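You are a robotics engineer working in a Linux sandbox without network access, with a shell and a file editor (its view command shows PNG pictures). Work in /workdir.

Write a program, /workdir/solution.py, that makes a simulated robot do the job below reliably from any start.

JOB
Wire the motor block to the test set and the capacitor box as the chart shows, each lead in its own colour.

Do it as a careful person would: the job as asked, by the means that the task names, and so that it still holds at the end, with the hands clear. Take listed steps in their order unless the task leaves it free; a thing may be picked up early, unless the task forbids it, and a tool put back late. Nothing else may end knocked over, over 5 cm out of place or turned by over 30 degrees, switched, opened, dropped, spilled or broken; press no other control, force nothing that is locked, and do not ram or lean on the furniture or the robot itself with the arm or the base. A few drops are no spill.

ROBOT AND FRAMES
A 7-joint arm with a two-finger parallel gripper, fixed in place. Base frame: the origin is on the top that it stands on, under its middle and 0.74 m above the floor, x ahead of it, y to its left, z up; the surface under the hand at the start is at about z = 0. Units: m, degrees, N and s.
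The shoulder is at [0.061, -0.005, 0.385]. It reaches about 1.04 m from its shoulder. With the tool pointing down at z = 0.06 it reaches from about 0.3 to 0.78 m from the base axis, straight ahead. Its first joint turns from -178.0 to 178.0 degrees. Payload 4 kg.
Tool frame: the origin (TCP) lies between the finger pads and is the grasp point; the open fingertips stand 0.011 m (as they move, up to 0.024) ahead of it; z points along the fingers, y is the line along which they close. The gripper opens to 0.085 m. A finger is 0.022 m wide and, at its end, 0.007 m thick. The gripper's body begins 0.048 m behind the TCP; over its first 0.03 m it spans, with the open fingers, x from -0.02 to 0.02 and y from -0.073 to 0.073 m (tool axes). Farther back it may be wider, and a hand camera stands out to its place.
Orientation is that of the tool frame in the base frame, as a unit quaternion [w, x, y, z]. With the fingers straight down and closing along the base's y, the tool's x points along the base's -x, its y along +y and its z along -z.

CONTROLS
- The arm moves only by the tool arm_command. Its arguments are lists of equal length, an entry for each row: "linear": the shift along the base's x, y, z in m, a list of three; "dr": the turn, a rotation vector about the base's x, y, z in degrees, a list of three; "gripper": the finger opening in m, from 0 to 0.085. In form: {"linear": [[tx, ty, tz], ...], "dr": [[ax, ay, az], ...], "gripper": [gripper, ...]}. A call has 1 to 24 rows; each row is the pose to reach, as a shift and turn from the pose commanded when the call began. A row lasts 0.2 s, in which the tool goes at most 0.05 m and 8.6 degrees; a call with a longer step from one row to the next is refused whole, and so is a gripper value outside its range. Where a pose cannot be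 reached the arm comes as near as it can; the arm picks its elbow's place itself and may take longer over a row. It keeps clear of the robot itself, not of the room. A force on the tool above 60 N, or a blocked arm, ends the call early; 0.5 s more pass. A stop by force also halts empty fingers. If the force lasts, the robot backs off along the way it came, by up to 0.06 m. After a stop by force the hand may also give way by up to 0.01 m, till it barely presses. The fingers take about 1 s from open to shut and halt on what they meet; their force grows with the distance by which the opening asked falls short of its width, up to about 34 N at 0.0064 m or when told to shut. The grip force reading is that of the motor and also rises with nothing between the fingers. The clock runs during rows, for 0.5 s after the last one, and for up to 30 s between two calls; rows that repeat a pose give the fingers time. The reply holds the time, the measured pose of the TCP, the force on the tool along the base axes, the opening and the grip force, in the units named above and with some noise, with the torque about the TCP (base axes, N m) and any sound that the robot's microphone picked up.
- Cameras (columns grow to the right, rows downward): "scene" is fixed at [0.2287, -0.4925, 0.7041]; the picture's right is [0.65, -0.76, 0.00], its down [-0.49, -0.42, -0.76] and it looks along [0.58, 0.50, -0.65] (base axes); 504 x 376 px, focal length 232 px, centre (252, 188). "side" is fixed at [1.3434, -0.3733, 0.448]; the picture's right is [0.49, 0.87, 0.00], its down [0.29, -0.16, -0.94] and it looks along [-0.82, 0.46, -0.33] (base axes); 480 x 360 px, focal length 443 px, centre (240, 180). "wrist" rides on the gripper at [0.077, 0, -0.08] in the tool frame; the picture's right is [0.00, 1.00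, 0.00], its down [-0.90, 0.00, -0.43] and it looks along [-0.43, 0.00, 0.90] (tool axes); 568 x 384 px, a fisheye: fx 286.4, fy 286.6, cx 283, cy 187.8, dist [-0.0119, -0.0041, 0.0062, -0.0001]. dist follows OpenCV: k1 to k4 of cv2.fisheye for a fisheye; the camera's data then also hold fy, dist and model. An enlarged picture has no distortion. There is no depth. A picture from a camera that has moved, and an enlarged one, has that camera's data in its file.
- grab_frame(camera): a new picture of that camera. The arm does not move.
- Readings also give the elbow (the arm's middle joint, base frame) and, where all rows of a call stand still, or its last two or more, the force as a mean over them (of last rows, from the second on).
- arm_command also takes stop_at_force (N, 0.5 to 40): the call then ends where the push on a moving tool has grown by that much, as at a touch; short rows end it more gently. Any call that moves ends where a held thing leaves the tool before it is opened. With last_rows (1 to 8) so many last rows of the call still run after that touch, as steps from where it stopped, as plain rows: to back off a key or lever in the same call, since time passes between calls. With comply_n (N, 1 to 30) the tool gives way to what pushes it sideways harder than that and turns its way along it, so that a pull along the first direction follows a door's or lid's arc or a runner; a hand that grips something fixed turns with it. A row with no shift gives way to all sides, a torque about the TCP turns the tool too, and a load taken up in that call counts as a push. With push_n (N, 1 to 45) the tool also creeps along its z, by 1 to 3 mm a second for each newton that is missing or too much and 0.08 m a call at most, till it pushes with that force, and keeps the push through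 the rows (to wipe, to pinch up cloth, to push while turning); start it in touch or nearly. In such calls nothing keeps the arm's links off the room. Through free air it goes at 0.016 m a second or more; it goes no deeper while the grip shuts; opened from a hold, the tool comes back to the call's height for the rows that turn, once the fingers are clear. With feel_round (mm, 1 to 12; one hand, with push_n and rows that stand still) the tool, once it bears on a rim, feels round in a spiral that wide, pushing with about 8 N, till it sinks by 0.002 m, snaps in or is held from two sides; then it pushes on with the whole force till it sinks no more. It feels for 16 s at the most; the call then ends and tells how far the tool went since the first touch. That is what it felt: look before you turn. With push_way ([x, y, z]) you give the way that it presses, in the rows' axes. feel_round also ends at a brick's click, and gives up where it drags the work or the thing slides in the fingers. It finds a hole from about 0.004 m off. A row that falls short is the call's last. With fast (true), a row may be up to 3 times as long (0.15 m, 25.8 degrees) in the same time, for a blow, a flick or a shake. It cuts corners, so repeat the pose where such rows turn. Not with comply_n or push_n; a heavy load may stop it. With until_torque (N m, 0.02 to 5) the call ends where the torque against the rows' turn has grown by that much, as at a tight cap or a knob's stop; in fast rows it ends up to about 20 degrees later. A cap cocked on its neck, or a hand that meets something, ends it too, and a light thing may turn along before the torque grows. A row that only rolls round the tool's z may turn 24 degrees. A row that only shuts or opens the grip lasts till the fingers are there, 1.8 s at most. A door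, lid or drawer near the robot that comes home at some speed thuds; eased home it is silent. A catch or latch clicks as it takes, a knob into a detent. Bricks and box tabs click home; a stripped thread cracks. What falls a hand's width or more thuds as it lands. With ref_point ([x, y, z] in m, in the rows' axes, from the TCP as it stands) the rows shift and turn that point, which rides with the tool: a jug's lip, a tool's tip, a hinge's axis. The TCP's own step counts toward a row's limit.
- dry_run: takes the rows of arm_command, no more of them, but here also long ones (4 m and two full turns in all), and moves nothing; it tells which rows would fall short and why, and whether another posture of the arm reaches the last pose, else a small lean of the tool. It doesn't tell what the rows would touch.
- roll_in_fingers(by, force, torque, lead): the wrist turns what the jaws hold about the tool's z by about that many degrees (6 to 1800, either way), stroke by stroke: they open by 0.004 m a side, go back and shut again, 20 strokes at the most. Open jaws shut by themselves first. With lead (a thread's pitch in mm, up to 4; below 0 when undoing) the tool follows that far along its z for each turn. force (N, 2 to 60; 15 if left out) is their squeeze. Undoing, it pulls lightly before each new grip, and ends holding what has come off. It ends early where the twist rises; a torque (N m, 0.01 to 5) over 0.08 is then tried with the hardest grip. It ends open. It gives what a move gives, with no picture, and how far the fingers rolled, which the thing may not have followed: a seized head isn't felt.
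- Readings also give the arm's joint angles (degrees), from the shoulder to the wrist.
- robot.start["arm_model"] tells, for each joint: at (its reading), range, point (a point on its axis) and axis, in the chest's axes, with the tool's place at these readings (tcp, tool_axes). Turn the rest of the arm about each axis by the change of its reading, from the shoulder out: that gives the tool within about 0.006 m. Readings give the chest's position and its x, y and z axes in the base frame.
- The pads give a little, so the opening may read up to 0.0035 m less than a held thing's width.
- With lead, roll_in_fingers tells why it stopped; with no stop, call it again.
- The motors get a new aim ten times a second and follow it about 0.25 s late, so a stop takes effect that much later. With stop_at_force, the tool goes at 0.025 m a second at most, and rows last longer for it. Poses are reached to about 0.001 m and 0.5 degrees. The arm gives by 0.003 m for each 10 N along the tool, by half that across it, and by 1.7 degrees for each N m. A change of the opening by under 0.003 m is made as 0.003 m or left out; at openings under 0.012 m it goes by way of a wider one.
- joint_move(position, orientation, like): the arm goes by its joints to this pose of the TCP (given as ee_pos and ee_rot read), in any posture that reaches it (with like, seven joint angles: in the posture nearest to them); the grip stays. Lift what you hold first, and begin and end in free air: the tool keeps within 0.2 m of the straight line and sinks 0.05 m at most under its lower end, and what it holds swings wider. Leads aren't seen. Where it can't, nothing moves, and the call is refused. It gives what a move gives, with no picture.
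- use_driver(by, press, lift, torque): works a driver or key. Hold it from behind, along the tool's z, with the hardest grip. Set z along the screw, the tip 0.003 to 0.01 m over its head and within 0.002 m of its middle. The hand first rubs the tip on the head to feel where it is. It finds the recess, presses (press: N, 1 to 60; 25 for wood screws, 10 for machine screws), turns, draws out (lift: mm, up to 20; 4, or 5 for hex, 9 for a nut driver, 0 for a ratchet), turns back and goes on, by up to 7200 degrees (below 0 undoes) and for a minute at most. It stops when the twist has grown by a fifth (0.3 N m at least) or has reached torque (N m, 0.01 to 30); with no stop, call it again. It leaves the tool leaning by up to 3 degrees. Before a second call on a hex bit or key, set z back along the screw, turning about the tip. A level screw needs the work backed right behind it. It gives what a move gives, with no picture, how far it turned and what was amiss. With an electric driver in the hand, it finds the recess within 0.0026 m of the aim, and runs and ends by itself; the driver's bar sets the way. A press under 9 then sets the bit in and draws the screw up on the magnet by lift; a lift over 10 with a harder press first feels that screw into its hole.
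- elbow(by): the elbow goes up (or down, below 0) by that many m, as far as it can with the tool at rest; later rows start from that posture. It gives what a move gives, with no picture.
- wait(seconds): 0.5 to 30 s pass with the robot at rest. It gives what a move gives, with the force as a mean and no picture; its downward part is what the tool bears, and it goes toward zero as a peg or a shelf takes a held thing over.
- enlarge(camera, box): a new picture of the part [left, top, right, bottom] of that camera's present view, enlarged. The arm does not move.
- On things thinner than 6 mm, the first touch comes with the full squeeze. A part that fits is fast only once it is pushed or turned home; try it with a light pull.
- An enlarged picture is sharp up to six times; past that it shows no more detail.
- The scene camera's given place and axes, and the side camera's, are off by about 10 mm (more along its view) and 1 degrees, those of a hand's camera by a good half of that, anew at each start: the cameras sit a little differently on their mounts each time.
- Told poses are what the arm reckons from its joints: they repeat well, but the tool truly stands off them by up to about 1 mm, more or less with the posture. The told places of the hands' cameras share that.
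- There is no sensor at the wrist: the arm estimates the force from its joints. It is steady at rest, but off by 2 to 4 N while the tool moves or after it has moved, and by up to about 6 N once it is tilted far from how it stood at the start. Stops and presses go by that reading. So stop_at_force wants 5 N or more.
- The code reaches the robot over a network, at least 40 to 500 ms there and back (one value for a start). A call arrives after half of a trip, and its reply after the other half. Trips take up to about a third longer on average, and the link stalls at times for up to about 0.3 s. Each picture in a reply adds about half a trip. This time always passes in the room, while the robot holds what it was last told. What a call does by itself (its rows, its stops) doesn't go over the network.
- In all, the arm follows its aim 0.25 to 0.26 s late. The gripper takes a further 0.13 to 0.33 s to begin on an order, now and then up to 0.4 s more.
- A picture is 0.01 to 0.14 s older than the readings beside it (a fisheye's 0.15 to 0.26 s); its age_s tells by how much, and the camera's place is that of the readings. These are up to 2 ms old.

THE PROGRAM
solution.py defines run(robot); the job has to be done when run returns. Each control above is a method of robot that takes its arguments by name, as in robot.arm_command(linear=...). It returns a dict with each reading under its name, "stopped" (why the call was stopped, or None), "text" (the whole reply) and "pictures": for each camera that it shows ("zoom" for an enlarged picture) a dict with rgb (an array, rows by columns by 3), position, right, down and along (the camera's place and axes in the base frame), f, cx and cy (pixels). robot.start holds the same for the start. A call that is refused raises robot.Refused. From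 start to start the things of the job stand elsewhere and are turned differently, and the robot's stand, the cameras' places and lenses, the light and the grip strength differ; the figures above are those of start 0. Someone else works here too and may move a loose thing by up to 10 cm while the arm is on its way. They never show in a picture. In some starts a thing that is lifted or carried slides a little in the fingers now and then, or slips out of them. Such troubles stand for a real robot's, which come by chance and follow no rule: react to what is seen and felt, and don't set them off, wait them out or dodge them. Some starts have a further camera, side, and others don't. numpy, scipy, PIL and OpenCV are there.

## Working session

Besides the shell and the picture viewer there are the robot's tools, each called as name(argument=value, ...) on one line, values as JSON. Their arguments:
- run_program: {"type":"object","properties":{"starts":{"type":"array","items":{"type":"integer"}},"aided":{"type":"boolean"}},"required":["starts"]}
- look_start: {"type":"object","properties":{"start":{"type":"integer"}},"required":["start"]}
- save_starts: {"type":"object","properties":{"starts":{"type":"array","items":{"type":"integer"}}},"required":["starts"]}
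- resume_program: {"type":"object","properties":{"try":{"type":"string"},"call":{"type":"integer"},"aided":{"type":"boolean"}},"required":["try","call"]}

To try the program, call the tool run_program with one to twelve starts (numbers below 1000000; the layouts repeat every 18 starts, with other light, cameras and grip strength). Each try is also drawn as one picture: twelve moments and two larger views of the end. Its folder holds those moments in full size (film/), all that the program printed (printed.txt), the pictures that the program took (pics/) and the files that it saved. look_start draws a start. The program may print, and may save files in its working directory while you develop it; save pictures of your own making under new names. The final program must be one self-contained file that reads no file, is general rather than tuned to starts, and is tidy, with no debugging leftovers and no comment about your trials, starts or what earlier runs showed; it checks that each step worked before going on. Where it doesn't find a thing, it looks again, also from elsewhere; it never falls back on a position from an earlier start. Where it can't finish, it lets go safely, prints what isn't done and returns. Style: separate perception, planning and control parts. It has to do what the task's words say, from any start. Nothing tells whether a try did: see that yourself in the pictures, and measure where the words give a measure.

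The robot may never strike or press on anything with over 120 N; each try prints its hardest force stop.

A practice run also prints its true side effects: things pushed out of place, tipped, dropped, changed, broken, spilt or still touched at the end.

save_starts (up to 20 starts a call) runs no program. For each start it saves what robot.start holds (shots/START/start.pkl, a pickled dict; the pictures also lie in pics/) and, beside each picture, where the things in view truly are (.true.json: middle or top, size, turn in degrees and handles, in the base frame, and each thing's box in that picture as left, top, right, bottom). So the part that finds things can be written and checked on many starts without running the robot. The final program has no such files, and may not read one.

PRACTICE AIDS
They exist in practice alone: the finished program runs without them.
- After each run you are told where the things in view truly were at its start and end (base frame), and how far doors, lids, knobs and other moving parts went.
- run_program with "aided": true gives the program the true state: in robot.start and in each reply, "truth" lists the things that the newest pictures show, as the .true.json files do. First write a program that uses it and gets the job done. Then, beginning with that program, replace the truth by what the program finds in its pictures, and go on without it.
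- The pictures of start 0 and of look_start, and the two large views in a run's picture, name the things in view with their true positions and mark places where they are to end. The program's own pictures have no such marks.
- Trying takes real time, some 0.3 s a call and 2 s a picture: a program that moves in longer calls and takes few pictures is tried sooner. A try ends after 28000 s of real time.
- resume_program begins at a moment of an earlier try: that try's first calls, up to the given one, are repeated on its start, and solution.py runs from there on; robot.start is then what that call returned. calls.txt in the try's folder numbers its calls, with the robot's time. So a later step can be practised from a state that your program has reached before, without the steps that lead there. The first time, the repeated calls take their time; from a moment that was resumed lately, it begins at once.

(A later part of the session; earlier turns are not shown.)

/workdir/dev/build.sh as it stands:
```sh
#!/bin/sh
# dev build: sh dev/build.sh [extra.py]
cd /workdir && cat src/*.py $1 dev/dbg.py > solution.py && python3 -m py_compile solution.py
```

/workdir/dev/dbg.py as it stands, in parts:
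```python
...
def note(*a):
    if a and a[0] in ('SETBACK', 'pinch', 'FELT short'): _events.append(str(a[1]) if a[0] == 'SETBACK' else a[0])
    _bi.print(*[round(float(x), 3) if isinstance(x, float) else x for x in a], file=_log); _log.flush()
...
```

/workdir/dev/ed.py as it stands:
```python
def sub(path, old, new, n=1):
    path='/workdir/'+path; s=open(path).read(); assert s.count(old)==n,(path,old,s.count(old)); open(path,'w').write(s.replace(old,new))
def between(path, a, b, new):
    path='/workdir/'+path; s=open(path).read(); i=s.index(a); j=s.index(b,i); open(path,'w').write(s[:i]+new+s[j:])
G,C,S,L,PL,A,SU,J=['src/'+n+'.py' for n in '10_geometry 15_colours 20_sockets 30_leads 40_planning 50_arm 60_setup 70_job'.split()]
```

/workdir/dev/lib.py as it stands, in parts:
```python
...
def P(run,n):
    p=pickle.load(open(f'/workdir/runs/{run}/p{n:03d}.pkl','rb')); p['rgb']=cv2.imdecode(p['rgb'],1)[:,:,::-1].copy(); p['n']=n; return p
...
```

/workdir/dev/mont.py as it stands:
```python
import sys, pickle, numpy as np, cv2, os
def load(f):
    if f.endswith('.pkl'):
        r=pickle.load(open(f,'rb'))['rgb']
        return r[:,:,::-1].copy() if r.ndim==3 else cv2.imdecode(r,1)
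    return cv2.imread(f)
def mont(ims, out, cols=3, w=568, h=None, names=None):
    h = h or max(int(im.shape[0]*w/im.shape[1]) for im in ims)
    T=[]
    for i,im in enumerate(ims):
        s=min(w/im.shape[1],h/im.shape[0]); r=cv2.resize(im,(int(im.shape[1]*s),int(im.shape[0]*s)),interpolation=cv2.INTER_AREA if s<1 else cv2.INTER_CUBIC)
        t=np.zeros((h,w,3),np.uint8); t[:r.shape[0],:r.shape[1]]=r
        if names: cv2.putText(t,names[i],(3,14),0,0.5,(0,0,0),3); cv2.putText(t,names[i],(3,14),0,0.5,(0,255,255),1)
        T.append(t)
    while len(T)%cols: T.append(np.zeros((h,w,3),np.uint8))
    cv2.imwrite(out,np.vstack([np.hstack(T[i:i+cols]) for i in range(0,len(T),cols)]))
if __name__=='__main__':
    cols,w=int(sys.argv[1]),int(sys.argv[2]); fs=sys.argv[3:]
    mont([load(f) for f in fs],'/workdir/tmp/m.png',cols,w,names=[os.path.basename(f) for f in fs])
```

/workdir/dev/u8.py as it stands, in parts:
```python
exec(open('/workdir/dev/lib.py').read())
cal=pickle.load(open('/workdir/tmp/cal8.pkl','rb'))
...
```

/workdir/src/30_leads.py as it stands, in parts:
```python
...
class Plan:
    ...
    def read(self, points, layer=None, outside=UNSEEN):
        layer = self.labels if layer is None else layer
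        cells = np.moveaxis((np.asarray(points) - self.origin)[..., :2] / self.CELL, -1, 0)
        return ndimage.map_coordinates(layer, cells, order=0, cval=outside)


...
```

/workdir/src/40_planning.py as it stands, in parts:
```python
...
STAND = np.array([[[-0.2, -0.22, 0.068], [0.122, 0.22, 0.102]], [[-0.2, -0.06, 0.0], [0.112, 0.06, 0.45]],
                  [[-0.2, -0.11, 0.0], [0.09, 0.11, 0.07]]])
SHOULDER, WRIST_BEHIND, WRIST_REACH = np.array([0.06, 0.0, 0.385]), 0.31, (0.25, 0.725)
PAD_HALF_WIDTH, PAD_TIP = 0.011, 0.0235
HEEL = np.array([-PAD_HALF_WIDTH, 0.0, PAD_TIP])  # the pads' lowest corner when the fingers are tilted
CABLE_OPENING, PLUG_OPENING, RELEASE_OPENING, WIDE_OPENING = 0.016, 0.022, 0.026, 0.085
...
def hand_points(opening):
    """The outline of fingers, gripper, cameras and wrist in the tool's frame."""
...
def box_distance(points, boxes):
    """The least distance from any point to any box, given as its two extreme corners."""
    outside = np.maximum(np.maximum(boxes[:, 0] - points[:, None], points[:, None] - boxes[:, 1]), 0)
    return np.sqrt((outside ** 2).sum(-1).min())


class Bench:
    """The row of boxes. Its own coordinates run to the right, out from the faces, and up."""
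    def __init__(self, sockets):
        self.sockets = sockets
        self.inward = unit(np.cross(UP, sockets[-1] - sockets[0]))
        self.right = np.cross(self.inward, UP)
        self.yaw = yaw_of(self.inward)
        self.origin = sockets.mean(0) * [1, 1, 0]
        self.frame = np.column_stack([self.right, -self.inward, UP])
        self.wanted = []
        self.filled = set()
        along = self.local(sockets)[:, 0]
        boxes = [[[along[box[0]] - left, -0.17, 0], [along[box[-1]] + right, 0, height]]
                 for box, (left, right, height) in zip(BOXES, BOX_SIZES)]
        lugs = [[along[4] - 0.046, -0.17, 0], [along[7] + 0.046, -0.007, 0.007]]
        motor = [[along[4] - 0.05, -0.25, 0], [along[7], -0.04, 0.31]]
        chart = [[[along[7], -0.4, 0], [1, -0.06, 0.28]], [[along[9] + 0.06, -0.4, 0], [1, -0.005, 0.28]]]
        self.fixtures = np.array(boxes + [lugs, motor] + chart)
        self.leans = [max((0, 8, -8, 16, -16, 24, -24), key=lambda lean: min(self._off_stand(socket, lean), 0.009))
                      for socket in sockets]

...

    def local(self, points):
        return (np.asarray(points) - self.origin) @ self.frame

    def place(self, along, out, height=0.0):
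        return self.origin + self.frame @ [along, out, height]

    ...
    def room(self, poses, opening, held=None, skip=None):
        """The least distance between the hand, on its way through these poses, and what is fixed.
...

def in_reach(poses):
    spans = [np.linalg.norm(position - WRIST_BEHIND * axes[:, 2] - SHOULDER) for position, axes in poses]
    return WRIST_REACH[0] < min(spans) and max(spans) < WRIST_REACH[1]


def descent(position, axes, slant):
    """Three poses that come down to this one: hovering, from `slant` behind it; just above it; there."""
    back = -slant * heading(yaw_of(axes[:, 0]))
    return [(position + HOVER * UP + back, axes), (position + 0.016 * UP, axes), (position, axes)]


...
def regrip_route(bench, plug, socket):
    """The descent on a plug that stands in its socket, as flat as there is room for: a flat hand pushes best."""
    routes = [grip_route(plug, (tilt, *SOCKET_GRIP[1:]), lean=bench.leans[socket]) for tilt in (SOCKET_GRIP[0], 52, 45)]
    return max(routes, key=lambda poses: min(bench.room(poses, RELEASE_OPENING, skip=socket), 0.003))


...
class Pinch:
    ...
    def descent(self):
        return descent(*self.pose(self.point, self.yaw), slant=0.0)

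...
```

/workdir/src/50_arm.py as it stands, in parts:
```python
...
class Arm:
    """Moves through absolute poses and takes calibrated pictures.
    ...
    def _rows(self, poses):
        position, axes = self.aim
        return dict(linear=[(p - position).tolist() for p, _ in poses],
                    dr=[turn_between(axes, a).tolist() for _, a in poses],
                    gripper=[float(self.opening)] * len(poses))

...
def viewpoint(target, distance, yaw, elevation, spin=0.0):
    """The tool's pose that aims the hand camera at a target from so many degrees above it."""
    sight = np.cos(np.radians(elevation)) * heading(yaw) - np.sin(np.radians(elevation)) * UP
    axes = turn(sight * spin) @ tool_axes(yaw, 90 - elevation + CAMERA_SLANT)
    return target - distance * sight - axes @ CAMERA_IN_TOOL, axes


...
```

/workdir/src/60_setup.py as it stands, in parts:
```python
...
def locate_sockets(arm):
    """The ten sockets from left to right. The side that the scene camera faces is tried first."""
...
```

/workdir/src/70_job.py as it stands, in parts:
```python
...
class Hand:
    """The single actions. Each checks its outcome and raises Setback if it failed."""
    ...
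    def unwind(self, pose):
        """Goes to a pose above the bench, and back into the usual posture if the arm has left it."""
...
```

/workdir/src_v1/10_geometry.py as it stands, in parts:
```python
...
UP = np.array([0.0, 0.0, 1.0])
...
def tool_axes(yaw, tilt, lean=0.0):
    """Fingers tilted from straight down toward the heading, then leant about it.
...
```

```bash
cd /workdir
cat > dev/e8.py <<'EOF'

def run(robot):
    arm = Arm(robot)
    bench = Bench(locate_sockets(arm)); bench.wanted=[0]*10
    hand = Hand(arm, bench)
    hand.unwind(viewpoint(bench.place(0,0.21), 0.34, bench.yaw, 102))
    side=np.sign(bench.inward[1])
    for k,leans in ([(0,(16,22,28,34,40)),(1,(0,6,12,18,24)),(2,(0,8)),(9,(0,-8))] if side>0 else [(0,(0,6,12,18,24,30)),(1,(0,6,12)),(9,(0,-8,-16))]):
        for lean in leans:
            out=[]
            for tilt in (35,45,52,60):
                axes=tool_axes(bench.yaw,tilt,lean)
                ps=[(bench.sockets[k]-(0.021+s)*bench.inward+(h-0.0045)*UP-axes@HEEL,axes) for s,h in ((0.032,0.035),(0.022,0),(0,0),(-0.025,0),(0,0.07))]
                t=robot.dry_run(**arm._rows([(ps[0][0]+0.08*UP,axes)]+ps))["text"]
                sp=[np.linalg.norm(p-WRIST_BEHIND*axes[:,2]-SHOULDER) for p,_ in ps]
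                import re
                m=re.search(r'fall short: row ([\d, ]+)\(row \d+: (.{12}).*?short by ([\d.]+)',t)
                out.append(f"{tilt}:[{min(sp):.3f},{max(sp):.3f}] "+(f"r{m[1].replace(' ','')} {m[2][:7]} {m[3]}" if m else 'ok'))
            note('DRY',k,lean,' | '.join(out))
EOF
sh dev/build.sh dev/e8.py
```

```text
(no output)
```

run_program(starts=[10,13,11], aided=true)

```text
start 10: the program ran to its end; ended at 50 s after 84 calls; force stops 0; side effects: none; picture: runs/012_start10/film.png
truly, at the start (base frame, m): red test lead middle [0.43, -0.071, 0.003]; red test plug middle [0.174, -0.066, 0.007], turned -173.0 degrees; red test plug middle [0.686, -0.077, 0.007], turned 164.0 degrees; blue test lead middle [0.418, -0.02, 0.003]; blue test plug middle [0.162, -0.029, 0.007], turned -174.0 degrees; blue test plug middle [0.673, -0.011, 0.007], turned 175.0 degrees; yellow test lead middle [0.591, 0.038, 0.003]; yellow test plug middle [0.344, 0.01, 0.007], turned 105.0 degrees; yellow test plug middle [0.841, 0.059, 0.007], turned 129.0 degrees; brown test lead middle [0.399, 0.043, 0.004]; brown test plug middle [0.147, 0.034, 0.007], turned -93.0 degrees; brown test plug middle [0.649, 0.014, 0.007], turned 0.0 degrees; green test lead middle [0.431, 0.07, 0.003]; green test plug middle [0.175, 0.069, 0.007], turned -155.0 degrees; green test plug middle [0.687, 0.072, 0.007], turned 156.0 degrees
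truly, at the end (base frame, m): red test lead middle [0.43, -0.071, 0.003]; red test plug middle [0.174, -0.066, 0.007], turned -173.0 degrees; red test plug middle [0.686, -0.077, 0.007], turned 164.0 degrees; blue test lead middle [0.418, -0.02, 0.003]; blue test plug middle [0.162, -0.029, 0.007], turned -174.0 degrees; blue test plug middle [0.673, -0.011, 0.007], turned 175.0 degrees; yellow test lead middle [0.591, 0.038, 0.003]; yellow test plug middle [0.344, 0.01, 0.007], turned 105.0 degrees; yellow test plug middle [0.841, 0.059, 0.007], turned 129.0 degrees; brown test lead middle [0.399, 0.043, 0.004]; brown test plug middle [0.147, 0.034, 0.007], turned -93.0 degrees; brown test plug middle [0.649, 0.014, 0.007], turned 0.0 degrees; green test lead middle [0.431, 0.07, 0.003]; green test plug middle [0.175, 0.069, 0.007], turned -155.0 degrees; green test plug middle [0.687, 0.072, 0.007], turned 156.0 degrees
t 44.5 calls 84 {}

start 13: the program ran to its end; ended at 49 s after 76 calls; force stops 0; side effects: none; picture: runs/012_start13/film.png
truly, at the start (base frame, m): red test lead middle [0.382, 0.23, 0.003]; red test plug middle [0.638, 0.233, 0.007], turned 9.0 degrees; red test plug middle [0.126, 0.227, 0.007], turned -14.0 degrees; blue test lead middle [0.581, 0.179, 0.003]; blue test plug middle [0.836, 0.168, 0.007], turned 2.0 degrees; blue test plug middle [0.329, 0.202, 0.007], turned 26.0 degrees; yellow test lead middle [0.397, 0.141, 0.003]; yellow test plug middle [0.651, 0.14, 0.007], turned 20.0 degrees; yellow test plug middle [0.144, 0.169, 0.007], turned -2.0 degrees; brown test lead middle [0.513, 0.016, 0.004]; brown test plug middle [0.768, 0.01, 0.007], turned 72.0 degrees; brown test plug middle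 [0.26, 0.01, 0.007], turned -138.0 degrees; green test lead middle [0.415, 0.033, 0.004]; green test plug middle [0.67, 0.032, 0.007], turned -33.0 degrees; green test plug middle [0.162, 0.015, 0.007], turned -39.0 degrees
truly, at the end (base frame, m): red test lead middle [0.382, 0.23, 0.003]; red test plug middle [0.638, 0.233, 0.007], turned 9.0 degrees; red test plug middle [0.126, 0.227, 0.007], turned -14.0 degrees; blue test lead middle [0.581, 0.179, 0.003]; blue test plug middle [0.836, 0.168, 0.007], turned 2.0 degrees; blue test plug middle [0.329, 0.202, 0.007], turned 26.0 degrees; yellow test lead middle [0.397, 0.141, 0.003]; yellow test plug middle [0.651, 0.14, 0.007], turned 20.0 degrees; yellow test plug middle [0.144, 0.169, 0.007], turned -2.0 degrees; brown test lead middle [0.513, 0.016, 0.004]; brown test plug middle [0.768, 0.01, 0.007], turned 72.0 degrees; brown test plug middle [0.26, 0.01, 0.007], turned -138.0 degrees; green test lead middle [0.415, 0.033, 0.004]; green test plug middle [0.67, 0.032, 0.007], turned -33.0 degrees; green test plug middle [0.162, 0.015, 0.007], turned -39.0 degrees
t 43.7 calls 76 {}

start 11: the program ran to its end; ended at 54 s after 76 calls; force stops 0; side effects: none; picture: runs/012_start11/film.png
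truly, at the start (base frame, m): red test lead middle [0.466, 0.124, 0.003]; red test plug middle [0.722, 0.121, 0.007], turned 8.0 degrees; red test plug middle [0.21, 0.127, 0.007], turned -15.0 degrees; blue test lead middle [0.616, 0.074, 0.003]; blue test plug middle [0.872, 0.072, 0.007], turned 4.0 degrees; blue test plug middle [0.36, 0.075, 0.007], turned -8.0 degrees; yellow test lead middle [0.459, 0.056, 0.003]; yellow test plug middle [0.714, 0.037, 0.007], turned 1.0 degrees; yellow test plug middle [0.203, 0.075, 0.007], turned -21.0 degrees; brown test lead middle [0.568, -0.063, 0.003]; brown test plug middle [0.824, -0.065, 0.007], turned 36.0 degrees; brown test plug middle [0.312, -0.062, 0.007], turned -43.0 degrees; green test lead middle [0.408, -0.018, 0.003]; green test plug middle [0.657, -0.077, 0.007], turned 167.0 degrees; green test plug middle [0.157, 0.035, 0.007], turned -25.0 degrees
truly, at the end (base frame, m): red test lead middle [0.466, 0.124, 0.003]; red test plug middle [0.722, 0.121, 0.007], turned 8.0 degrees; red test plug middle [0.21, 0.127, 0.007], turned -15.0 degrees; blue test lead middle [0.616, 0.074, 0.003]; blue test plug middle [0.872, 0.072, 0.007], turned 4.0 degrees; blue test plug middle [0.36, 0.075, 0.007], turned -8.0 degrees; yellow test lead middle [0.459, 0.056, 0.003]; yellow test plug middle [0.714, 0.037, 0.007], turned 1.0 degrees; yellow test plug middle [0.203, 0.075, 0.007], turned -21.0 degrees; brown test lead middle [0.568, -0.063, 0.003]; brown test plug middle [0.824, -0.065, 0.007], turned 36.0 degrees; brown test plug middle [0.312, -0.062, 0.007], turned -43.0 degrees; green test lead middle [0.408, -0.018, 0.003]; green test plug middle [0.657, -0.077, 0.007], turned 167.0 degrees;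 green test plug middle [0.157, 0.035, 0.007], turned -25.0 degrees
t 45.8 calls 76 {}
```

```bash
cd /workdir; for s in 10 13 11; do echo == $s; grep DRY $(ls -d runs/*_start$s | tail -1)/log.txt; done
```

```text
== 10
DRY 0 16 35:[0.198,0.219] r1,2,3,4,5,6 joint 4 0.035 | 45:[0.210,0.244] r1,2,3,4,5,6 joint 4 0.023 | 52:[0.226,0.267] r3,4,5,6 the arm 0.012 | 60:[0.248,0.297] r3,4,5 the arm 0.02
DRY 0 22 35:[0.226,0.247] r6 joint 4 0.05 | 45:[0.233,0.266] ok | 52:[0.244,0.285] r3,4,5 the arm 0.003 | 60:[0.262,0.310] r3,4,5 the arm 0.012
DRY 0 28 35:[0.252,0.274] ok | 45:[0.256,0.289] ok | 52:[0.264,0.304] ok | 60:[0.277,0.325] ok
DRY 0 34 35:[0.279,0.302] ok | 45:[0.279,0.312] ok | 52:[0.283,0.324] ok | 60:[0.292,0.340] ok
DRY 0 40 35:[0.304,0.330] ok | 45:[0.301,0.336] ok | 52:[0.303,0.344] ok | 60:[0.308,0.356] ok
DRY 1 0 35:[0.171,0.190] r1,2,3,4,5,6 joint 4 0.053 | 45:[0.193,0.226] r1,2,3,4,5,6 joint 4 0.039 | 52:[0.215,0.256] r1,6 joint 4 0.019 | 60:[0.245,0.293] ok
DRY 1 6 35:[0.199,0.216] r1,2,3,4,5,6 joint 4 0.03 | 45:[0.215,0.246] r1,5,6 joint 4 0.014 | 52:[0.232,0.271] ok | 60:[0.258,0.304] ok
DRY 1 12 35:[0.226,0.243] r6 joint 4 0.062 | 45:[0.237,0.267] ok | 52:[0.251,0.288] ok | 60:[0.272,0.317] ok
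DRY 1 18 35:[0.254,0.271] ok | 45:[0.261,0.289] ok | 52:[0.271,0.307] ok | 60:[0.287,0.331] ok
DRY 1 24 35:[0.281,0.299] ok | 45:[0.284,0.313] ok | 52:[0.291,0.326] ok | 60:[0.302,0.346] ok
DRY 2 0 35:[0.217,0.232] r1,2,4,5,6 joint 4 0.007 | 45:[0.234,0.263] ok | 52:[0.253,0.289] ok | 60:[0.279,0.322] ok
DRY 2 8 35:[0.254,0.269] ok | 45:[0.265,0.291] ok | 52:[0.278,0.312] ok | 60:[0.298,0.339] ok
DRY 9 0 35:[0.659,0.665] ok | 45:[0.665,0.676] ok | 52:[0.672,0.686] ok | 60:[0.682,0.701] ok
DRY 9 -8 35:[0.620,0.626] ok | 45:[0.632,0.643] ok | 52:[0.643,0.658] ok | 60:[0.659,0.678] ok
== 13
DRY 0 0 35:[0.742,0.755] r1,2,3,4,5,6 joint 4 0.026 | 45:[0.758,0.773] r1,2,3,4,5,6 joint 4 0.042 | 52:[0.771,0.788] r1,2,3,4,5,6 joint 4 0.055 | 60:[0.785,0.805] r1,2,3,4,5,6 joint 4 0.067
DRY 0 6 35:[0.713,0.727] ok | 45:[0.734,0.750] r1,2,3,4 joint 4 0.013 | 52:[0.750,0.768] r1,2,3,4,5,6 joint 4 0.03 | 60:[0.768,0.789] r1,2,3,4,5,6 joint 4 0.048
DRY 0 12 35:[0.686,0.700] ok | 45:[0.711,0.727] ok | 52:[0.730,0.748] r2,3 joint 4 0.07 | 60:[0.752,0.774] r1,2,3,4,5,6 joint 4 0.029
DRY 0 18 35:[0.660,0.674] ok | 45:[0.689,0.706] ok | 52:[0.711,0.730] ok | 60:[0.737,0.759] r1,2,3,4 joint 4 0.01
DRY 0 24 35:[0.635,0.650] ok | 45:[0.668,0.686] ok | 52:[0.693,0.713] ok | 60:[0.722,0.746] r2,3 joint 4 0.011
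DRY 0 30 35:[0.613,0.628] ok | 45:[0.648,0.667] ok | 52:[0.676,0.698] ok | 60:[0.709,0.734] ok
DRY 1 0 35:[0.695,0.709] ok | 45:[0.712,0.729] ok | 52:[0.726,0.744] r2,3 joint 4 0.02 | 60:[0.741,0.763] r1,2,3,4,5,6 joint 4 0.016
DRY 1 6 35:[0.667,0.682] ok | 45:[0.689,0.705] ok | 52:[0.706,0.724] ok | 60:[0.725,0.747] r2,3 joint 4 0.03
DRY 1 12 35:[0.640,0.655] ok | 45:[0.666,0.683] ok | 52:[0.686,0.705] ok | 60:[0.709,0.732] ok
DRY 9 0 35:[0.257,0.294] ok | 45:[0.301,0.338] ok | 52:[0.333,0.370] ok | 60:[0.364,0.406] ok
DRY 9 -8 35:[0.286,0.319] ok | 45:[0.323,0.357] ok | 52:[0.350,0.385] ok | 60:[0.377,0.418] ok
DRY 9 -16 35:[0.317,0.346] ok | 45:[0.347,0.379] ok | 52:[0.368,0.404] ok | 60:[0.391,0.432] ok
== 11
DRY 0 0 35:[0.724,0.731] ok | 45:[0.733,0.744] r2,3 joint 4 0.04 | 52:[0.741,0.756] r1,2,3,4,5,6 joint 4 0.012 | 60:[0.752,0.771] r1,2,3,4,5,6 joint 4 0.022
DRY 0 6 35:[0.696,0.703] ok | 45:[0.708,0.720] ok | 52:[0.720,0.735] ok | 60:[0.735,0.754] r2,3,4,5 joint 4 0.08
DRY 0 12 35:[0.667,0.675] ok | 45:[0.684,0.696] ok | 52:[0.699,0.715] ok | 60:[0.718,0.738] ok
DRY 0 18 35:[0.639,0.648] ok | 45:[0.660,0.674] ok | 52:[0.679,0.695] ok | 60:[0.702,0.722] ok
DRY 0 24 35:[0.613,0.623] ok | 45:[0.638,0.653] ok | 52:[0.659,0.678] ok | 60:[0.687,0.708] ok
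DRY 0 30 35:[0.588,0.600] ok | 45:[0.617,0.634] ok | 52:[0.642,0.661] ok | 60:[0.673,0.696] ok
DRY 1 0 35:[0.677,0.684] ok | 45:[0.686,0.698] ok | 52:[0.695,0.710] ok | 60:[0.707,0.726] ok
DRY 1 6 35:[0.648,0.655] ok | 45:[0.662,0.674] ok | 52:[0.673,0.690] ok | 60:[0.689,0.710] ok
DRY 1 12 35:[0.620,0.628] ok | 45:[0.637,0.651] ok | 52:[0.653,0.670] ok | 60:[0.673,0.694] ok
DRY 9 0 35:[0.202,0.225] r1,2,3,4,5,6 joint 4 0.022 | 45:[0.232,0.265] r5,6 joint 4 0.017 | 52:[0.256,0.296] ok | 60:[0.286,0.332] ok
DRY 9 -8 35:[0.237,0.257] r5,6 joint 4 0.018 | 45:[0.258,0.289] ok | 52:[0.278,0.315] ok | 60:[0.303,0.346] ok
DRY 9 -16 35:[0.272,0.291] ok | 45:[0.287,0.316] ok | 52:[0.301,0.337] ok | 60:[0.321,0.363] ok
```

```bash
cd /workdir && grep -n "_off_stand\|leans" src/*.py; python3 - <<'EOF'
exec(open('dev/ed.py').read())
if '_off_stand' in open('/workdir/'+PL).read():
    between(PL,'        self.leans = [max(','    def local(self, points):','''        leans = sorted(range(-32, 33, 4), key=abs)
        self.leans = [min(leans, key=lambda lean: self._strain(socket, lean)) for socket in sockets]

    def _strain(self, socket, lean):
        """By how much a hand that leans so at a socket is too near the stand or out of easy reach."""
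        strains = [0.0]
        for tilt, back in product((43, 47), (0.005, 0.05)):
            axes = tool_axes(self.yaw, tilt, lean)
            position = socket - back * self.inward - axes @ HEEL
            span = wrist_span(position, axes)
            strains += [EASY_REACH[0] - span, span - EASY_REACH[1],
                        0.009 - box_distance(position + hand_points(RELEASE_OPENING) @ axes.T, STAND)]
        return max(strains)

''')
    between(PL,'def in_reach(poses):','def descent(','''def wrist_span(position, axes):
    return np.linalg.norm(position - WRIST_BEHIND * axes[:, 2] - SHOULDER)


def in_reach(poses):
    return all(REACH[0] < wrist_span(*pose) < REACH[1] for pose in poses)


''')
    sub(PL,'SHOULDER, WRIST_BEHIND, WRIST_REACH = np.array([0.06, 0.0, 0.385]), 0.31, (0.25, 0.725)','''SHOULDER, WRIST_BEHIND = np.array([0.06, 0.0, 0.385]), 0.31
REACH, EASY_REACH = (0.243, 0.727), (0.252, 0.70)  # from the shoulder to the wrist''')
    sub(PL,'''    return max(routes, key=lambda poses: min(bench.room(poses, RELEASE_OPENING, skip=socket), 0.003))''','''    return max(routes, key=lambda poses: (in_reach(poses), min(bench.room(poses, RELEASE_OPENING, skip=socket), 0.003)))''')
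EOF
python3 dev/u8.py 1 2 4 10 11 15 | grep first
for s in 5 15; do echo == $s; grep -v "^  \[" runs/011_start$s/log.txt | grep -E "^(ROUND|serve|pinch|NO DRAG|SETBACK|  lay|  blocked)" | cut -c1-130 | head -48; done; grep STOP runs/011_start5/log.txt | cut -c1-250
```

```text
src/40_planning.py:65:        self.leans = [max((0, 8, -8, 16, -16, 24, -24), key=lambda lean: min(self._off_stand(socket, lean), 0.009))
src/40_planning.py:68:    def _off_stand(self, socket, lean):
src/40_planning.py:85:        axes = turn(self.leans[socket] * self.inward) @ turn(self.yaw * UP)
src/40_planning.py:154:    routes = [grip_route(plug, (tilt, *SOCKET_GRIP[1:]), lean=bench.leans[socket]) for tilt in (SOCKET_GRIP[0], 52, 45)]
1 [20, 8, 0, 0, 0, 0, 0, 0, 0, 0] first 2 0.7s
2 [24, 12, 0, 0, 0, 0, 0, 0, 0, 0] first 2 0.8s
4 [24, 16, 4, 0, 0, 0, 0, 0, 0, 0] first 2 0.8s
10 [24, 16, 4, 0, 0, 0, 0, 0, 0, 0] first 2 0.8s
11 [16, 4, 0, 0, 0, 0, 0, 0, 0, -8] first 0 0.8s
15 [24, 16, 4, 0, 0, 0, 0, 0, 0, 0] first 5 0.7s
== 5
ROUND 0 call 35 t=63.0 filled=[] [4, 2, 6, 0, 9, 5, 1, 7, 3, 8]
serve yellow 4 True [-0.098  0.029  0.007] 85
pinch [0.254 0.066 0.007] run 0.361 yaw -74.106 way 83.894 42 to [0.345 0.115 0.03 ] -84.106
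ROUND 1 call 51 t=106.3 filled=[] [2, 4, 5, 0, 9, 6, 1, 7, 3, 8]
serve green 2 True [-0.177  0.064  0.006] 103
  lay: expect [-0.219  0.079  0.007] 85.412
pinch [-0.12   0.051  0.007] run 0.059 yaw 56.162 way 101.162 30 to [-0.158  0.084  0.031] 80.0
ROUND 2 call 67 t=145.9 filled=[] [4, 9, 5, 6, 2, 1, 7, 3, 8, 0]
serve yellow 4 True [0.003 0.045 0.007] 76
  lay: expect [-0.019  0.141  0.007] 88.506
pinch [0.064 0.06  0.007] run 0.063 yaw 77.773 way 77.773 30 to [0.046 0.143 0.031] 80.0
ROUND 3 call 83 t=186.5 filled=[] [6, 9, 2, 1, 7, 3, 4, 8, 0, 5]
serve brown 6 True [0.379 0.026 0.006] -63
  lay: expect [0.405 0.124 0.007] -83.46
pinch [0.327 0.053 0.007] run 0.059 yaw -63.21 way -63.21 30 to [0.345 0.131 0.031] -80.0
ROUND 4 call 99 t=228.2 filled=[] [5, 9, 2, 1, 3, 7, 8, 6, 4, 0]
serve green 5 True [0.313 0.078 0.006] -84
  blocked, hemmed False False
ROUND 5 call 124 t=290.5 filled=[5] [2, 0, 9, 1, 7, 3, 6, 8, 4]
serve green 2 True [-0.261  0.066  0.007] 73
  blocked, hemmed False False
ROUND 6 call 148 t=344.6 filled=[2, 5] [0, 9, 1, 3, 6, 8, 4, 7]
serve brown 0 True [-0.117  0.088  0.007] 74
  lay: expect [-0.093  0.057  0.007] 64.542
pinch [-0.057  0.104  0.007] run 0.063 yaw 76.478 way 76.478 30 to [-0.035  0.085  0.031] 60.0
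ROUND 7 call 165 t=383.1 filled=[2, 5] [9, 0, 1, 3, 6, 8, 4, '7?']
serve yellow 9 True [0.509 0.062 0.007] -80
  blocked, hemmed False False
ROUND 8 call 193 t=450.3 filled=[2, 5, 9] [4, 0, 1, 3, 8, 6, '7?']
serve yellow 4 True [-0.02   0.174  0.006] 97
  blocked, hemmed False True
ROUND 9 call 219 t=510.0 filled=[2, 4, 5, 9] [0, 1, 3, 7, 6, 8]
serve brown 0 True [-0.107  0.037  0.006] 28
  lay: expect [-0.119  0.075  0.007] 43.672
pinch [-0.076  0.09   0.007] run 0.062 yaw 32.719 way 32.719 30 to [-0.076  0.121  0.031] 20.0
ROUND 10 call 236 t=547.4 filled=[2, 4, 5, 9] [1, 7, 3, 6, 8, 0]
serve blue 1 True [-0.226  0.179  0.007] 92
  lay: expect [-0.246  0.145  0.007] 81.446
pinch [-0.164  0.177  0.007] run 0.063 yaw 92.261 way 92.261 30 to [-0.182  0.155  0.031] 80.0
ROUND 11 call 253 t=587.5 filled=[2, 4, 5, 9] [7, 3, 6, 8, 1, 0]
serve blue 7 True [0.282 0.149 0.007] -82
  blocked, hemmed False True
SETBACK something is in the way of the fingers
ROUND 12 call 270 t=621.4 filled=[2, 4, 5, 9] [3, 6, 8, 1, 0, 7]
serve red 3 True [-0.078  0.213  0.007] 96
  blocked, hemmed False True
ROUND 13 call 295 t=682.1 filled=[2, 3, 4, 5, 9] [8, 6, 1, 0, 7]
serve red 8 True [0.326 0.17  0.007] -88
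== 15
ROUND 0 call 35 t=62.9 filled=[] [5, 1, 2, 7, 0, 4, 6, 9, 3, 8]
serve green 5 True [0.267 0.051 0.006] -95
  lay: expect [0.247 0.149 0.007] -84.995
pinch [0.207 0.044 0.007] run 0.06 yaw -52.195 way -97.195 30 to [0.185 0.156 0.031] -60.0
ROUND 1 call 51 t=100.5 filled=[] [2, 1, 7, 0, 4, 6, 9, 5, 3, 8]
serve green 2 True [-0.259  0.071  0.007] 92
  lay: expect [-0.279  0.078  0.007] 84.697
pinch [-0.196  0.067  0.007] run 0.063 yaw 70.928 way 92.928 30 to [-0.214  0.084  0.031] 80.0
ROUND 2 call 67 t=135.1 filled=[] [1, 7, 0, 4, 6, 9, 2, 5, 3, 8]
serve blue 1 True [-0.169  0.025  0.006] 61
  lay: expect [-0.168  0.052  0.007] 59.191
pinch [-0.115  0.053  0.007] run 0.061 yaw 67.073 way 67.073 30 to [-0.114  0.085  0.031] 40.0
ROUND 3 call 83 t=169.1 filled=[] [7, 0, 4, 6, 9, 1, 2, 5, 3, 8]
serve blue 7 True [0.348 0.095 0.007] -92
  blocked, hemmed False False
ROUND 4 call 109 t=225.0 filled=[7] [1, 0, 4, 6, 9, 2, 5, 3, 8]
serve blue 1 True [-0.171  0.038  0.007] 48
  lay: expect [-0.186  0.158  0.007] 81.708
pinch [-0.128  0.077  0.007] run 0.059 yaw 52.377 way 52.377 30 to [-0.126  0.167  0.031] 60.0
ROUND 5 call 126 t=262.0 filled=[7] [1, 0, 4, 6, 9, 2, 5, 3, 8]
serve blue 1 True [-0.205  0.151  0.007] 81
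  lay: expect [-0.225  0.169  0.007] 81.505
pinch [-0.143  0.159  0.007] run 0.063 yaw 87.091 way 87.091 30 to [-0.162  0.179  0.031] 60.0
ROUND 6 call 143 t=297.1 filled=[7] [1, 0, 4, 6, 9, 2, 5, 3, 8]
serve blue 1 True [-0.241  0.155  0.007] 84
pinch [-0.071  0.153  0.007] run 0.171 yaw 105.002 way 105.002 30 to [0.038 0.124 0.031] 105.002
ROUND 7 call 160 t=336.8 filled=[7] [1, 0, 4, 2, 6, 9, 5, 3, 8]
serve blue 1 True [-0.143  0.164  0.006] 95
  lay: expect [-0.164  0.174  0.007] 86.349
pinch [-0.083  0.157  0.007] run 0.06 yaw 103.011 way 103.011 30 to [-0.101  0.179  0.031] 60.0
ROUND 8 call 177 t=373.1 filled=[7] [0, 1, 4, 2, 6, 9, 5, 3, 8]
serve brown 0 True [-0.245  0.12   0.007] 94
  lay: expect [-0.266  0.127  0.007] 86.395
pinch [-0.186  0.115  0.007] run 0.06 yaw 97.807 way 97.807 30 to [-0.204  0.131  0.031] 80.0
ROUND 9 call 194 t=409.1 filled=[7] [4, 1, 6, 2, 9, 5, 0, 3, 8]
serve yellow 4 True [-0.055  0.135  0.007] 103
  blocked, hemmed False True
ROUND 10 call 219 t=460.7 filled=[4, 7] [9, 1, 6, 2, 5, 0, 3, 8]
serve yellow 9 True [0.44  0.102 0.006] -84
  blocked, hemmed False False
ROUND 11 call 244 t=513.9 filled=[4, 7, 9] [1, 2, 6, 0, 3, 8, 5]
serve blue 1 True [-0.151  0.112  0.007] 147
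NO DRAG
serve green 2 True [-0.28   0.076  0.006] 92
  blocked, hemmed False False
  lay: expect [-0.24   0.16   0.007] 84.704
pinch [-0.213  0.072  0.007] run 0.068 yaw 94.387 way 94.387 15 to [-0.177  0.164  0.031] 60.0
SETBACK the lead did not come along
  [41] arm_c t=77.7 p=[0.679, 0.0846, 0.026] F=[-0.7, -1.2, 1.3] g=0.0164 q=[-31, 85, -55, 106, -30, -46, 85] stopped in row 5: the force on the tool changed by as much as was asked; the commanded pose now lies on the row's line, as far along as the 
  [155] arm_c t=359.2 p=[0.3783, 0.0456, 0.0265] F=[0.2, 0.5, 0.9] g=0.0156 q=[-22, 69, -38, 99, 34, 56, 134] stopped in row 5: the force on the tool changed by as much as was asked; the commanded pose now lies on the row's line, as far along as the 
  [243] arm_c t=562.3 p=[0.2714, -0.0272, 0.0263] F=[-0.7, -0.3, 1.6] g=0.0164 q=[-17, 60, -19, 119, 33, 37, 153] stopped in row 5: the force on the tool changed by as much as was asked; the commanded pose now lies on the row's line, as far along as 
  [261] arm_c t=604.0 p=[0.6866, -0.0028, 0.0321] F=[-1.6, 0.0, 2.7] g=0.0221 q=[-40, 85, -54, 108, -24, -45, 81] stopped in row 5: the force on the tool changed by as much as was asked; the commanded pose now lies on the row's line, as far along as 
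  [382] arm_c t=884.7 p=[0.5915, 0.0499, 0.0251] F=[-1.8, -1.2, 1.4] g=0.0156 q=[-13, 84, -14, 40, -11, 88, 142] stopped in row 5: the force on the tool changed by as much as was asked; the commanded pose now lies on the row's line, as far along as t
  [387] arm_c t=903.9 p=[0.4618, 0.0014, 0.1561] F=[2.6, 4.7, -7.5] g=0.0848 q=[-14, 45, -6, 95, -10, 59, 120] stops so far: 1, the hardest at 66 N stopped in row 11: the force on the tool passed its limit at 66 N (the readings are from after the sto
  [388] joint t=905.5 p=[0.4622, 0.0066, 0.1638] F=[1.1, 8.5, -13.1] g=0.0845 q=[-13, 43, -7, 97, -9, 57, 113] stops so far: 2, the hardest at 66 N stopped: the force on the tool passed its limit at 65 N (the readings are from after the stop); the co
  [389] arm_c t=907.0 p=[0.4586, 0.0089, 0.1647] F=[3.5, 9.2, -15.0] g=0.0845 q=[-12, 42, -7, 98, -8, 56, 111] stops so far: 3, the hardest at 66 N stopped in row 3: the force on the tool passed its limit at 66 N (the readings are from after the stop
  [394] arm_c t=915.9 p=[0.4525, 0.0226, 0.1819] F=[2.1, 6.6, -11.8] g=0.0848 q=[-9, 46, -8, 89, -5, 70, 107] stops so far: 4, the hardest at 66 N stopped in row 5: the arm was blocked; the commanded pose is now the measured one STOP stopped in row 5
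  [395] arm_c t=918.1 p=[0.4552, -0.0117, 0.1515] F=[8.41, 39.88, -45.43] g=0.0848 q=[-16, 44, -8, 97, -7, 56, 109] stops so far: 5, the hardest at 66 N stopped in row 7: the force on the tool passed its limit at 60 N (the readings are from after the
  [396] joint t=919.7 p=[0.4607, 0.0009, 0.1651] F=[0.9, 9.2, -13.0] g=0.0809 q=[-17, 42, -11, 98, -6, 55, 106] stops so far: 6, the hardest at 66 N stopped: the force on the tool passed its limit at 60 N (the readings are from after the stop); the c
  [397] arm_c t=921.2 p=[0.4608, 0.005, 0.1676] F=[2.1, 7.8, -11.4] g=0.0785 q=[-17, 42, -12, 99, -6, 54, 106] stops so far: 7, the hardest at 66 N stopped in row 3: the force on the tool passed its limit at 60 N (the readings are from after the stop
  [493] arm_c t=1116.0 p=[0.3783, 0.0616, 0.0265] F=[-2.6, 0.2, 0.2] g=0.0156 q=[-29, 62, -23, 116, -8, 23, 134] stops so far: 7, the hardest at 66 N stopped in row 5: the force on the tool changed by as much as was asked; the commanded pose now lies
  [527] arm_c t=1194.3 p=[0.4551, 0.0225, 0.0267] F=[-0.5, 0.5, -0.3] g=0.0161 q=[-9, 69, -26, 81, 27, 67, 162] stops so far: 7, the hardest at 66 N stopped in row 5: the force on the tool changed by as much as was asked; the commanded pose now lies 
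```

```bash
cd /workdir; grep -n "_strain" src/*.py | head -3; awk '/\[376\]/,/\[402\]/' runs/011_start5/log.txt | cut -c1-190; grep ROUND runs/011_start5/log.txt | sed -n 15,22p
```

```text
src/40_planning.py:67:        self.leans = [min(leans, key=lambda lean: self._strain(socket, lean)) for socket in sockets]
src/40_planning.py:69:    def _strain(self, socket, lean):
  [376] dry would fall short: row 10 (row 10: the arm would meet the robot's body; short by 0.008 m and 0.0 degrees; no clear posture reaches the last pose from here; it does with the tool t
  [377] dry every row is in reach
pinch [0.162 0.087 0.007] run 0.342 yaw 41.67 way -138.33 42 to [0.062 0.112 0.03 ] 71.67
  [378] arm_c t=877.7 p=[0.6004, 0.057, 0.0949] F=[-0.34, 0.73, -0.53] g=0.0307 q=[-12, 78, -14, 41, -12, 92, 140] 
  [379] pic
  [380] arm_c t=880.6 p=[0.6001, 0.057, 0.0945] F=[-0.45, 0.54, 0.12] g=0.0156 q=[-12, 78, -14, 41, -12, 92, 140] 
  [381] arm_c t=882.6 p=[0.5915, 0.0498, 0.0407] F=[-0.4, 1.2, -0.4] g=0.0156 q=[-13, 82, -14, 41, -11, 89, 142] 
  [382] arm_c t=884.7 p=[0.5915, 0.0499, 0.0251] F=[-1.8, -1.2, 1.4] g=0.0156 q=[-13, 84, -14, 40, -11, 88, 142] stopped in row 5: the force on the tool changed by as much as was asked; the 
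  down [-0.316 -0.067  0.276] [-1.8 -1.2  1.4]
  [383] arm_c t=886.8 p=[0.5914, 0.0498, 0.0251] F=[-1.71, -1.23, 0.64] g=0.0021 q=[-13, 84, -14, 40, -11, 88, 142] 
  [384] arm_c t=896.3 p=[0.4948, 0.0382, 0.0303] F=[0.31, 0.44, 0.04] g=0.0021 q=[-8, 78, -15, 57, 2, 85, 160] 
  [385] arm_c t=898.3 p=[0.4949, 0.0381, 0.0304] F=[0.49, 0.64, 0.03] g=0.0161 q=[-8, 78, -15, 57, 2, 85, 160] 
  [386] arm_c t=900.0 p=[0.4941, 0.04, 0.0987] F=[1.1, 4.6, -5.8] g=0.0169 q=[-9, 70, -16, 61, 2, 89, 158] 
  [387] arm_c t=903.9 p=[0.4618, 0.0014, 0.1561] F=[2.6, 4.7, -7.5] g=0.0848 q=[-14, 45, -6, 95, -10, 59, 120] stops so far: 1, the hardest at 66 N stopped in row 11: the force on the tool p
  [388] joint t=905.5 p=[0.4622, 0.0066, 0.1638] F=[1.1, 8.5, -13.1] g=0.0845 q=[-13, 43, -7, 97, -9, 57, 113] stops so far: 2, the hardest at 66 N stopped: the force on the tool passed its 
  [389] arm_c t=907.0 p=[0.4586, 0.0089, 0.1647] F=[3.5, 9.2, -15.0] g=0.0845 q=[-12, 42, -7, 98, -8, 56, 111] stops so far: 3, the hardest at 66 N stopped in row 3: the force on the tool pa
  [390] pic
  [391] arm_c t=910.5 p=[0.4587, 0.0127, 0.1612] F=[0.1, 2.2, -2.6] g=0.0853 q=[-12, 42, -7, 98, -8, 55, 110] out of reach, approached as far as the arm can: row 1 (row 1: the arm can't take
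SETBACK the hand did not get there
  [392] arm_c t=911.8 p=[0.4587, 0.0127, 0.1611] F=[0.08, 2.2, -2.59] g=0.0853 q=[-12, 42, -7, 98, -8, 55, 110] stops so far: 3, the hardest at 66 N 
  [393] arm_c t=913.4 p=[0.4587, 0.0128, 0.1612] F=[0.1, 2.21, -2.62] g=0.0853 q=[-12, 42, -7, 98, -8, 55, 110] stops so far: 3, the hardest at 66 N 
  [394] arm_c t=915.9 p=[0.4525, 0.0226, 0.1819] F=[2.1, 6.6, -11.8] g=0.0848 q=[-9, 46, -8, 89, -5, 70, 107] stops so far: 4, the hardest at 66 N stopped in row 5: the arm was blocked; the 
  [395] arm_c t=918.1 p=[0.4552, -0.0117, 0.1515] F=[8.41, 39.88, -45.43] g=0.0848 q=[-16, 44, -8, 97, -7, 56, 109] stops so far: 5, the hardest at 66 N stopped in row 7: the force on the to
  [396] joint t=919.7 p=[0.4607, 0.0009, 0.1651] F=[0.9, 9.2, -13.0] g=0.0809 q=[-17, 42, -11, 98, -6, 55, 106] stops so far: 6, the hardest at 66 N stopped: the force on the tool passed its
  [397] arm_c t=921.2 p=[0.4608, 0.005, 0.1676] F=[2.1, 7.8, -11.4] g=0.0785 q=[-17, 42, -12, 99, -6, 54, 106] stops so far: 7, the hardest at 66 N stopped in row 3: the force on the tool pa
  [398] pic
  [399] arm_c t=927.0 p=[0.7028, -0.0501, 0.2436] F=[-0.93, 0.5, 0.14] g=0.0853 q=[-15, 54, -10, 51, -5, 74, 99] stops so far: 7, the hardest at 66 N 
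  [400] pic
  [401] arm_c t=931.6 p=[0.2831, -0.0506, 0.2435] F=[-1.71, 0.66, -0.51] g=0.0853 q=[-45, 9, -16, 135, -15, 41, 130] stops so far: 7, the hardest at 66 N 
  [402] pic
ROUND 14 call 320 t=739.5 filled=[2, 3, 4, 5, 8, 9] [6, 1, 0, 7]
ROUND 15 call 347 t=805.2 filled=[2, 3, 4, 5, 6, 8, 9] [0, 1, 7]
ROUND 16 call 359 t=829.3 filled=[2, 3, 4, 5, 6, 8, 9] [0, 1, 7]
ROUND 17 call 375 t=869.9 filled=[2, 3, 4, 5, 6, 8, 9] [0, 1, 7]
ROUND 19 call 402 t=931.6 filled=[4, 5, 6, 9] [0, 8, 2, 1, 7, '3?']
ROUND 20 call 418 t=969.6 filled=[2, 3, 4, 5, 6, 8, 9] []
ROUND 21 call 440 t=1012.6 filled=[2, 3, 4, 5, 6, 8, 9] []
ROUND 22 call 462 t=1055.5 filled=[2, 3, 4, 5, 6, 8, 9] []
```

```bash
cd /workdir && cat > dev/pv.py <<'EOF'
# pv.py RUN COLS W n1 n2 ... | a-b : shows the program's pictures
exec(open('/workdir/dev/lib.py').read())
run,cols,w=sys.argv[1:4]; fs=[]
have=sorted(int(os.path.basename(f)[1:-4]) for f in glob.glob(f'/workdir/runs/{run}/p[0-9]*.pkl'))
for a in sys.argv[4:]:
    if a.startswith('r'): fs.append(f'runs/{run}/plan{int(a[1:]):02d}.png'); continue
    lo,hi=(a.split('-')*2)[:2]
    for n in have:
        if int(lo)<=n<=int(hi):
            cv2.imwrite(f'/workdir/tmp/v{n}.png',P(run,n)['rgb'][:,:,::-1]); fs.append(f'tmp/v{n}.png')
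os.system(f'cd /workdir && python3 dev/mont.py {cols} {w} '+' '.join(fs))
EOF
python3 dev/pv.py 011_start5 3 560 368-402
```

```text
(no output)
```

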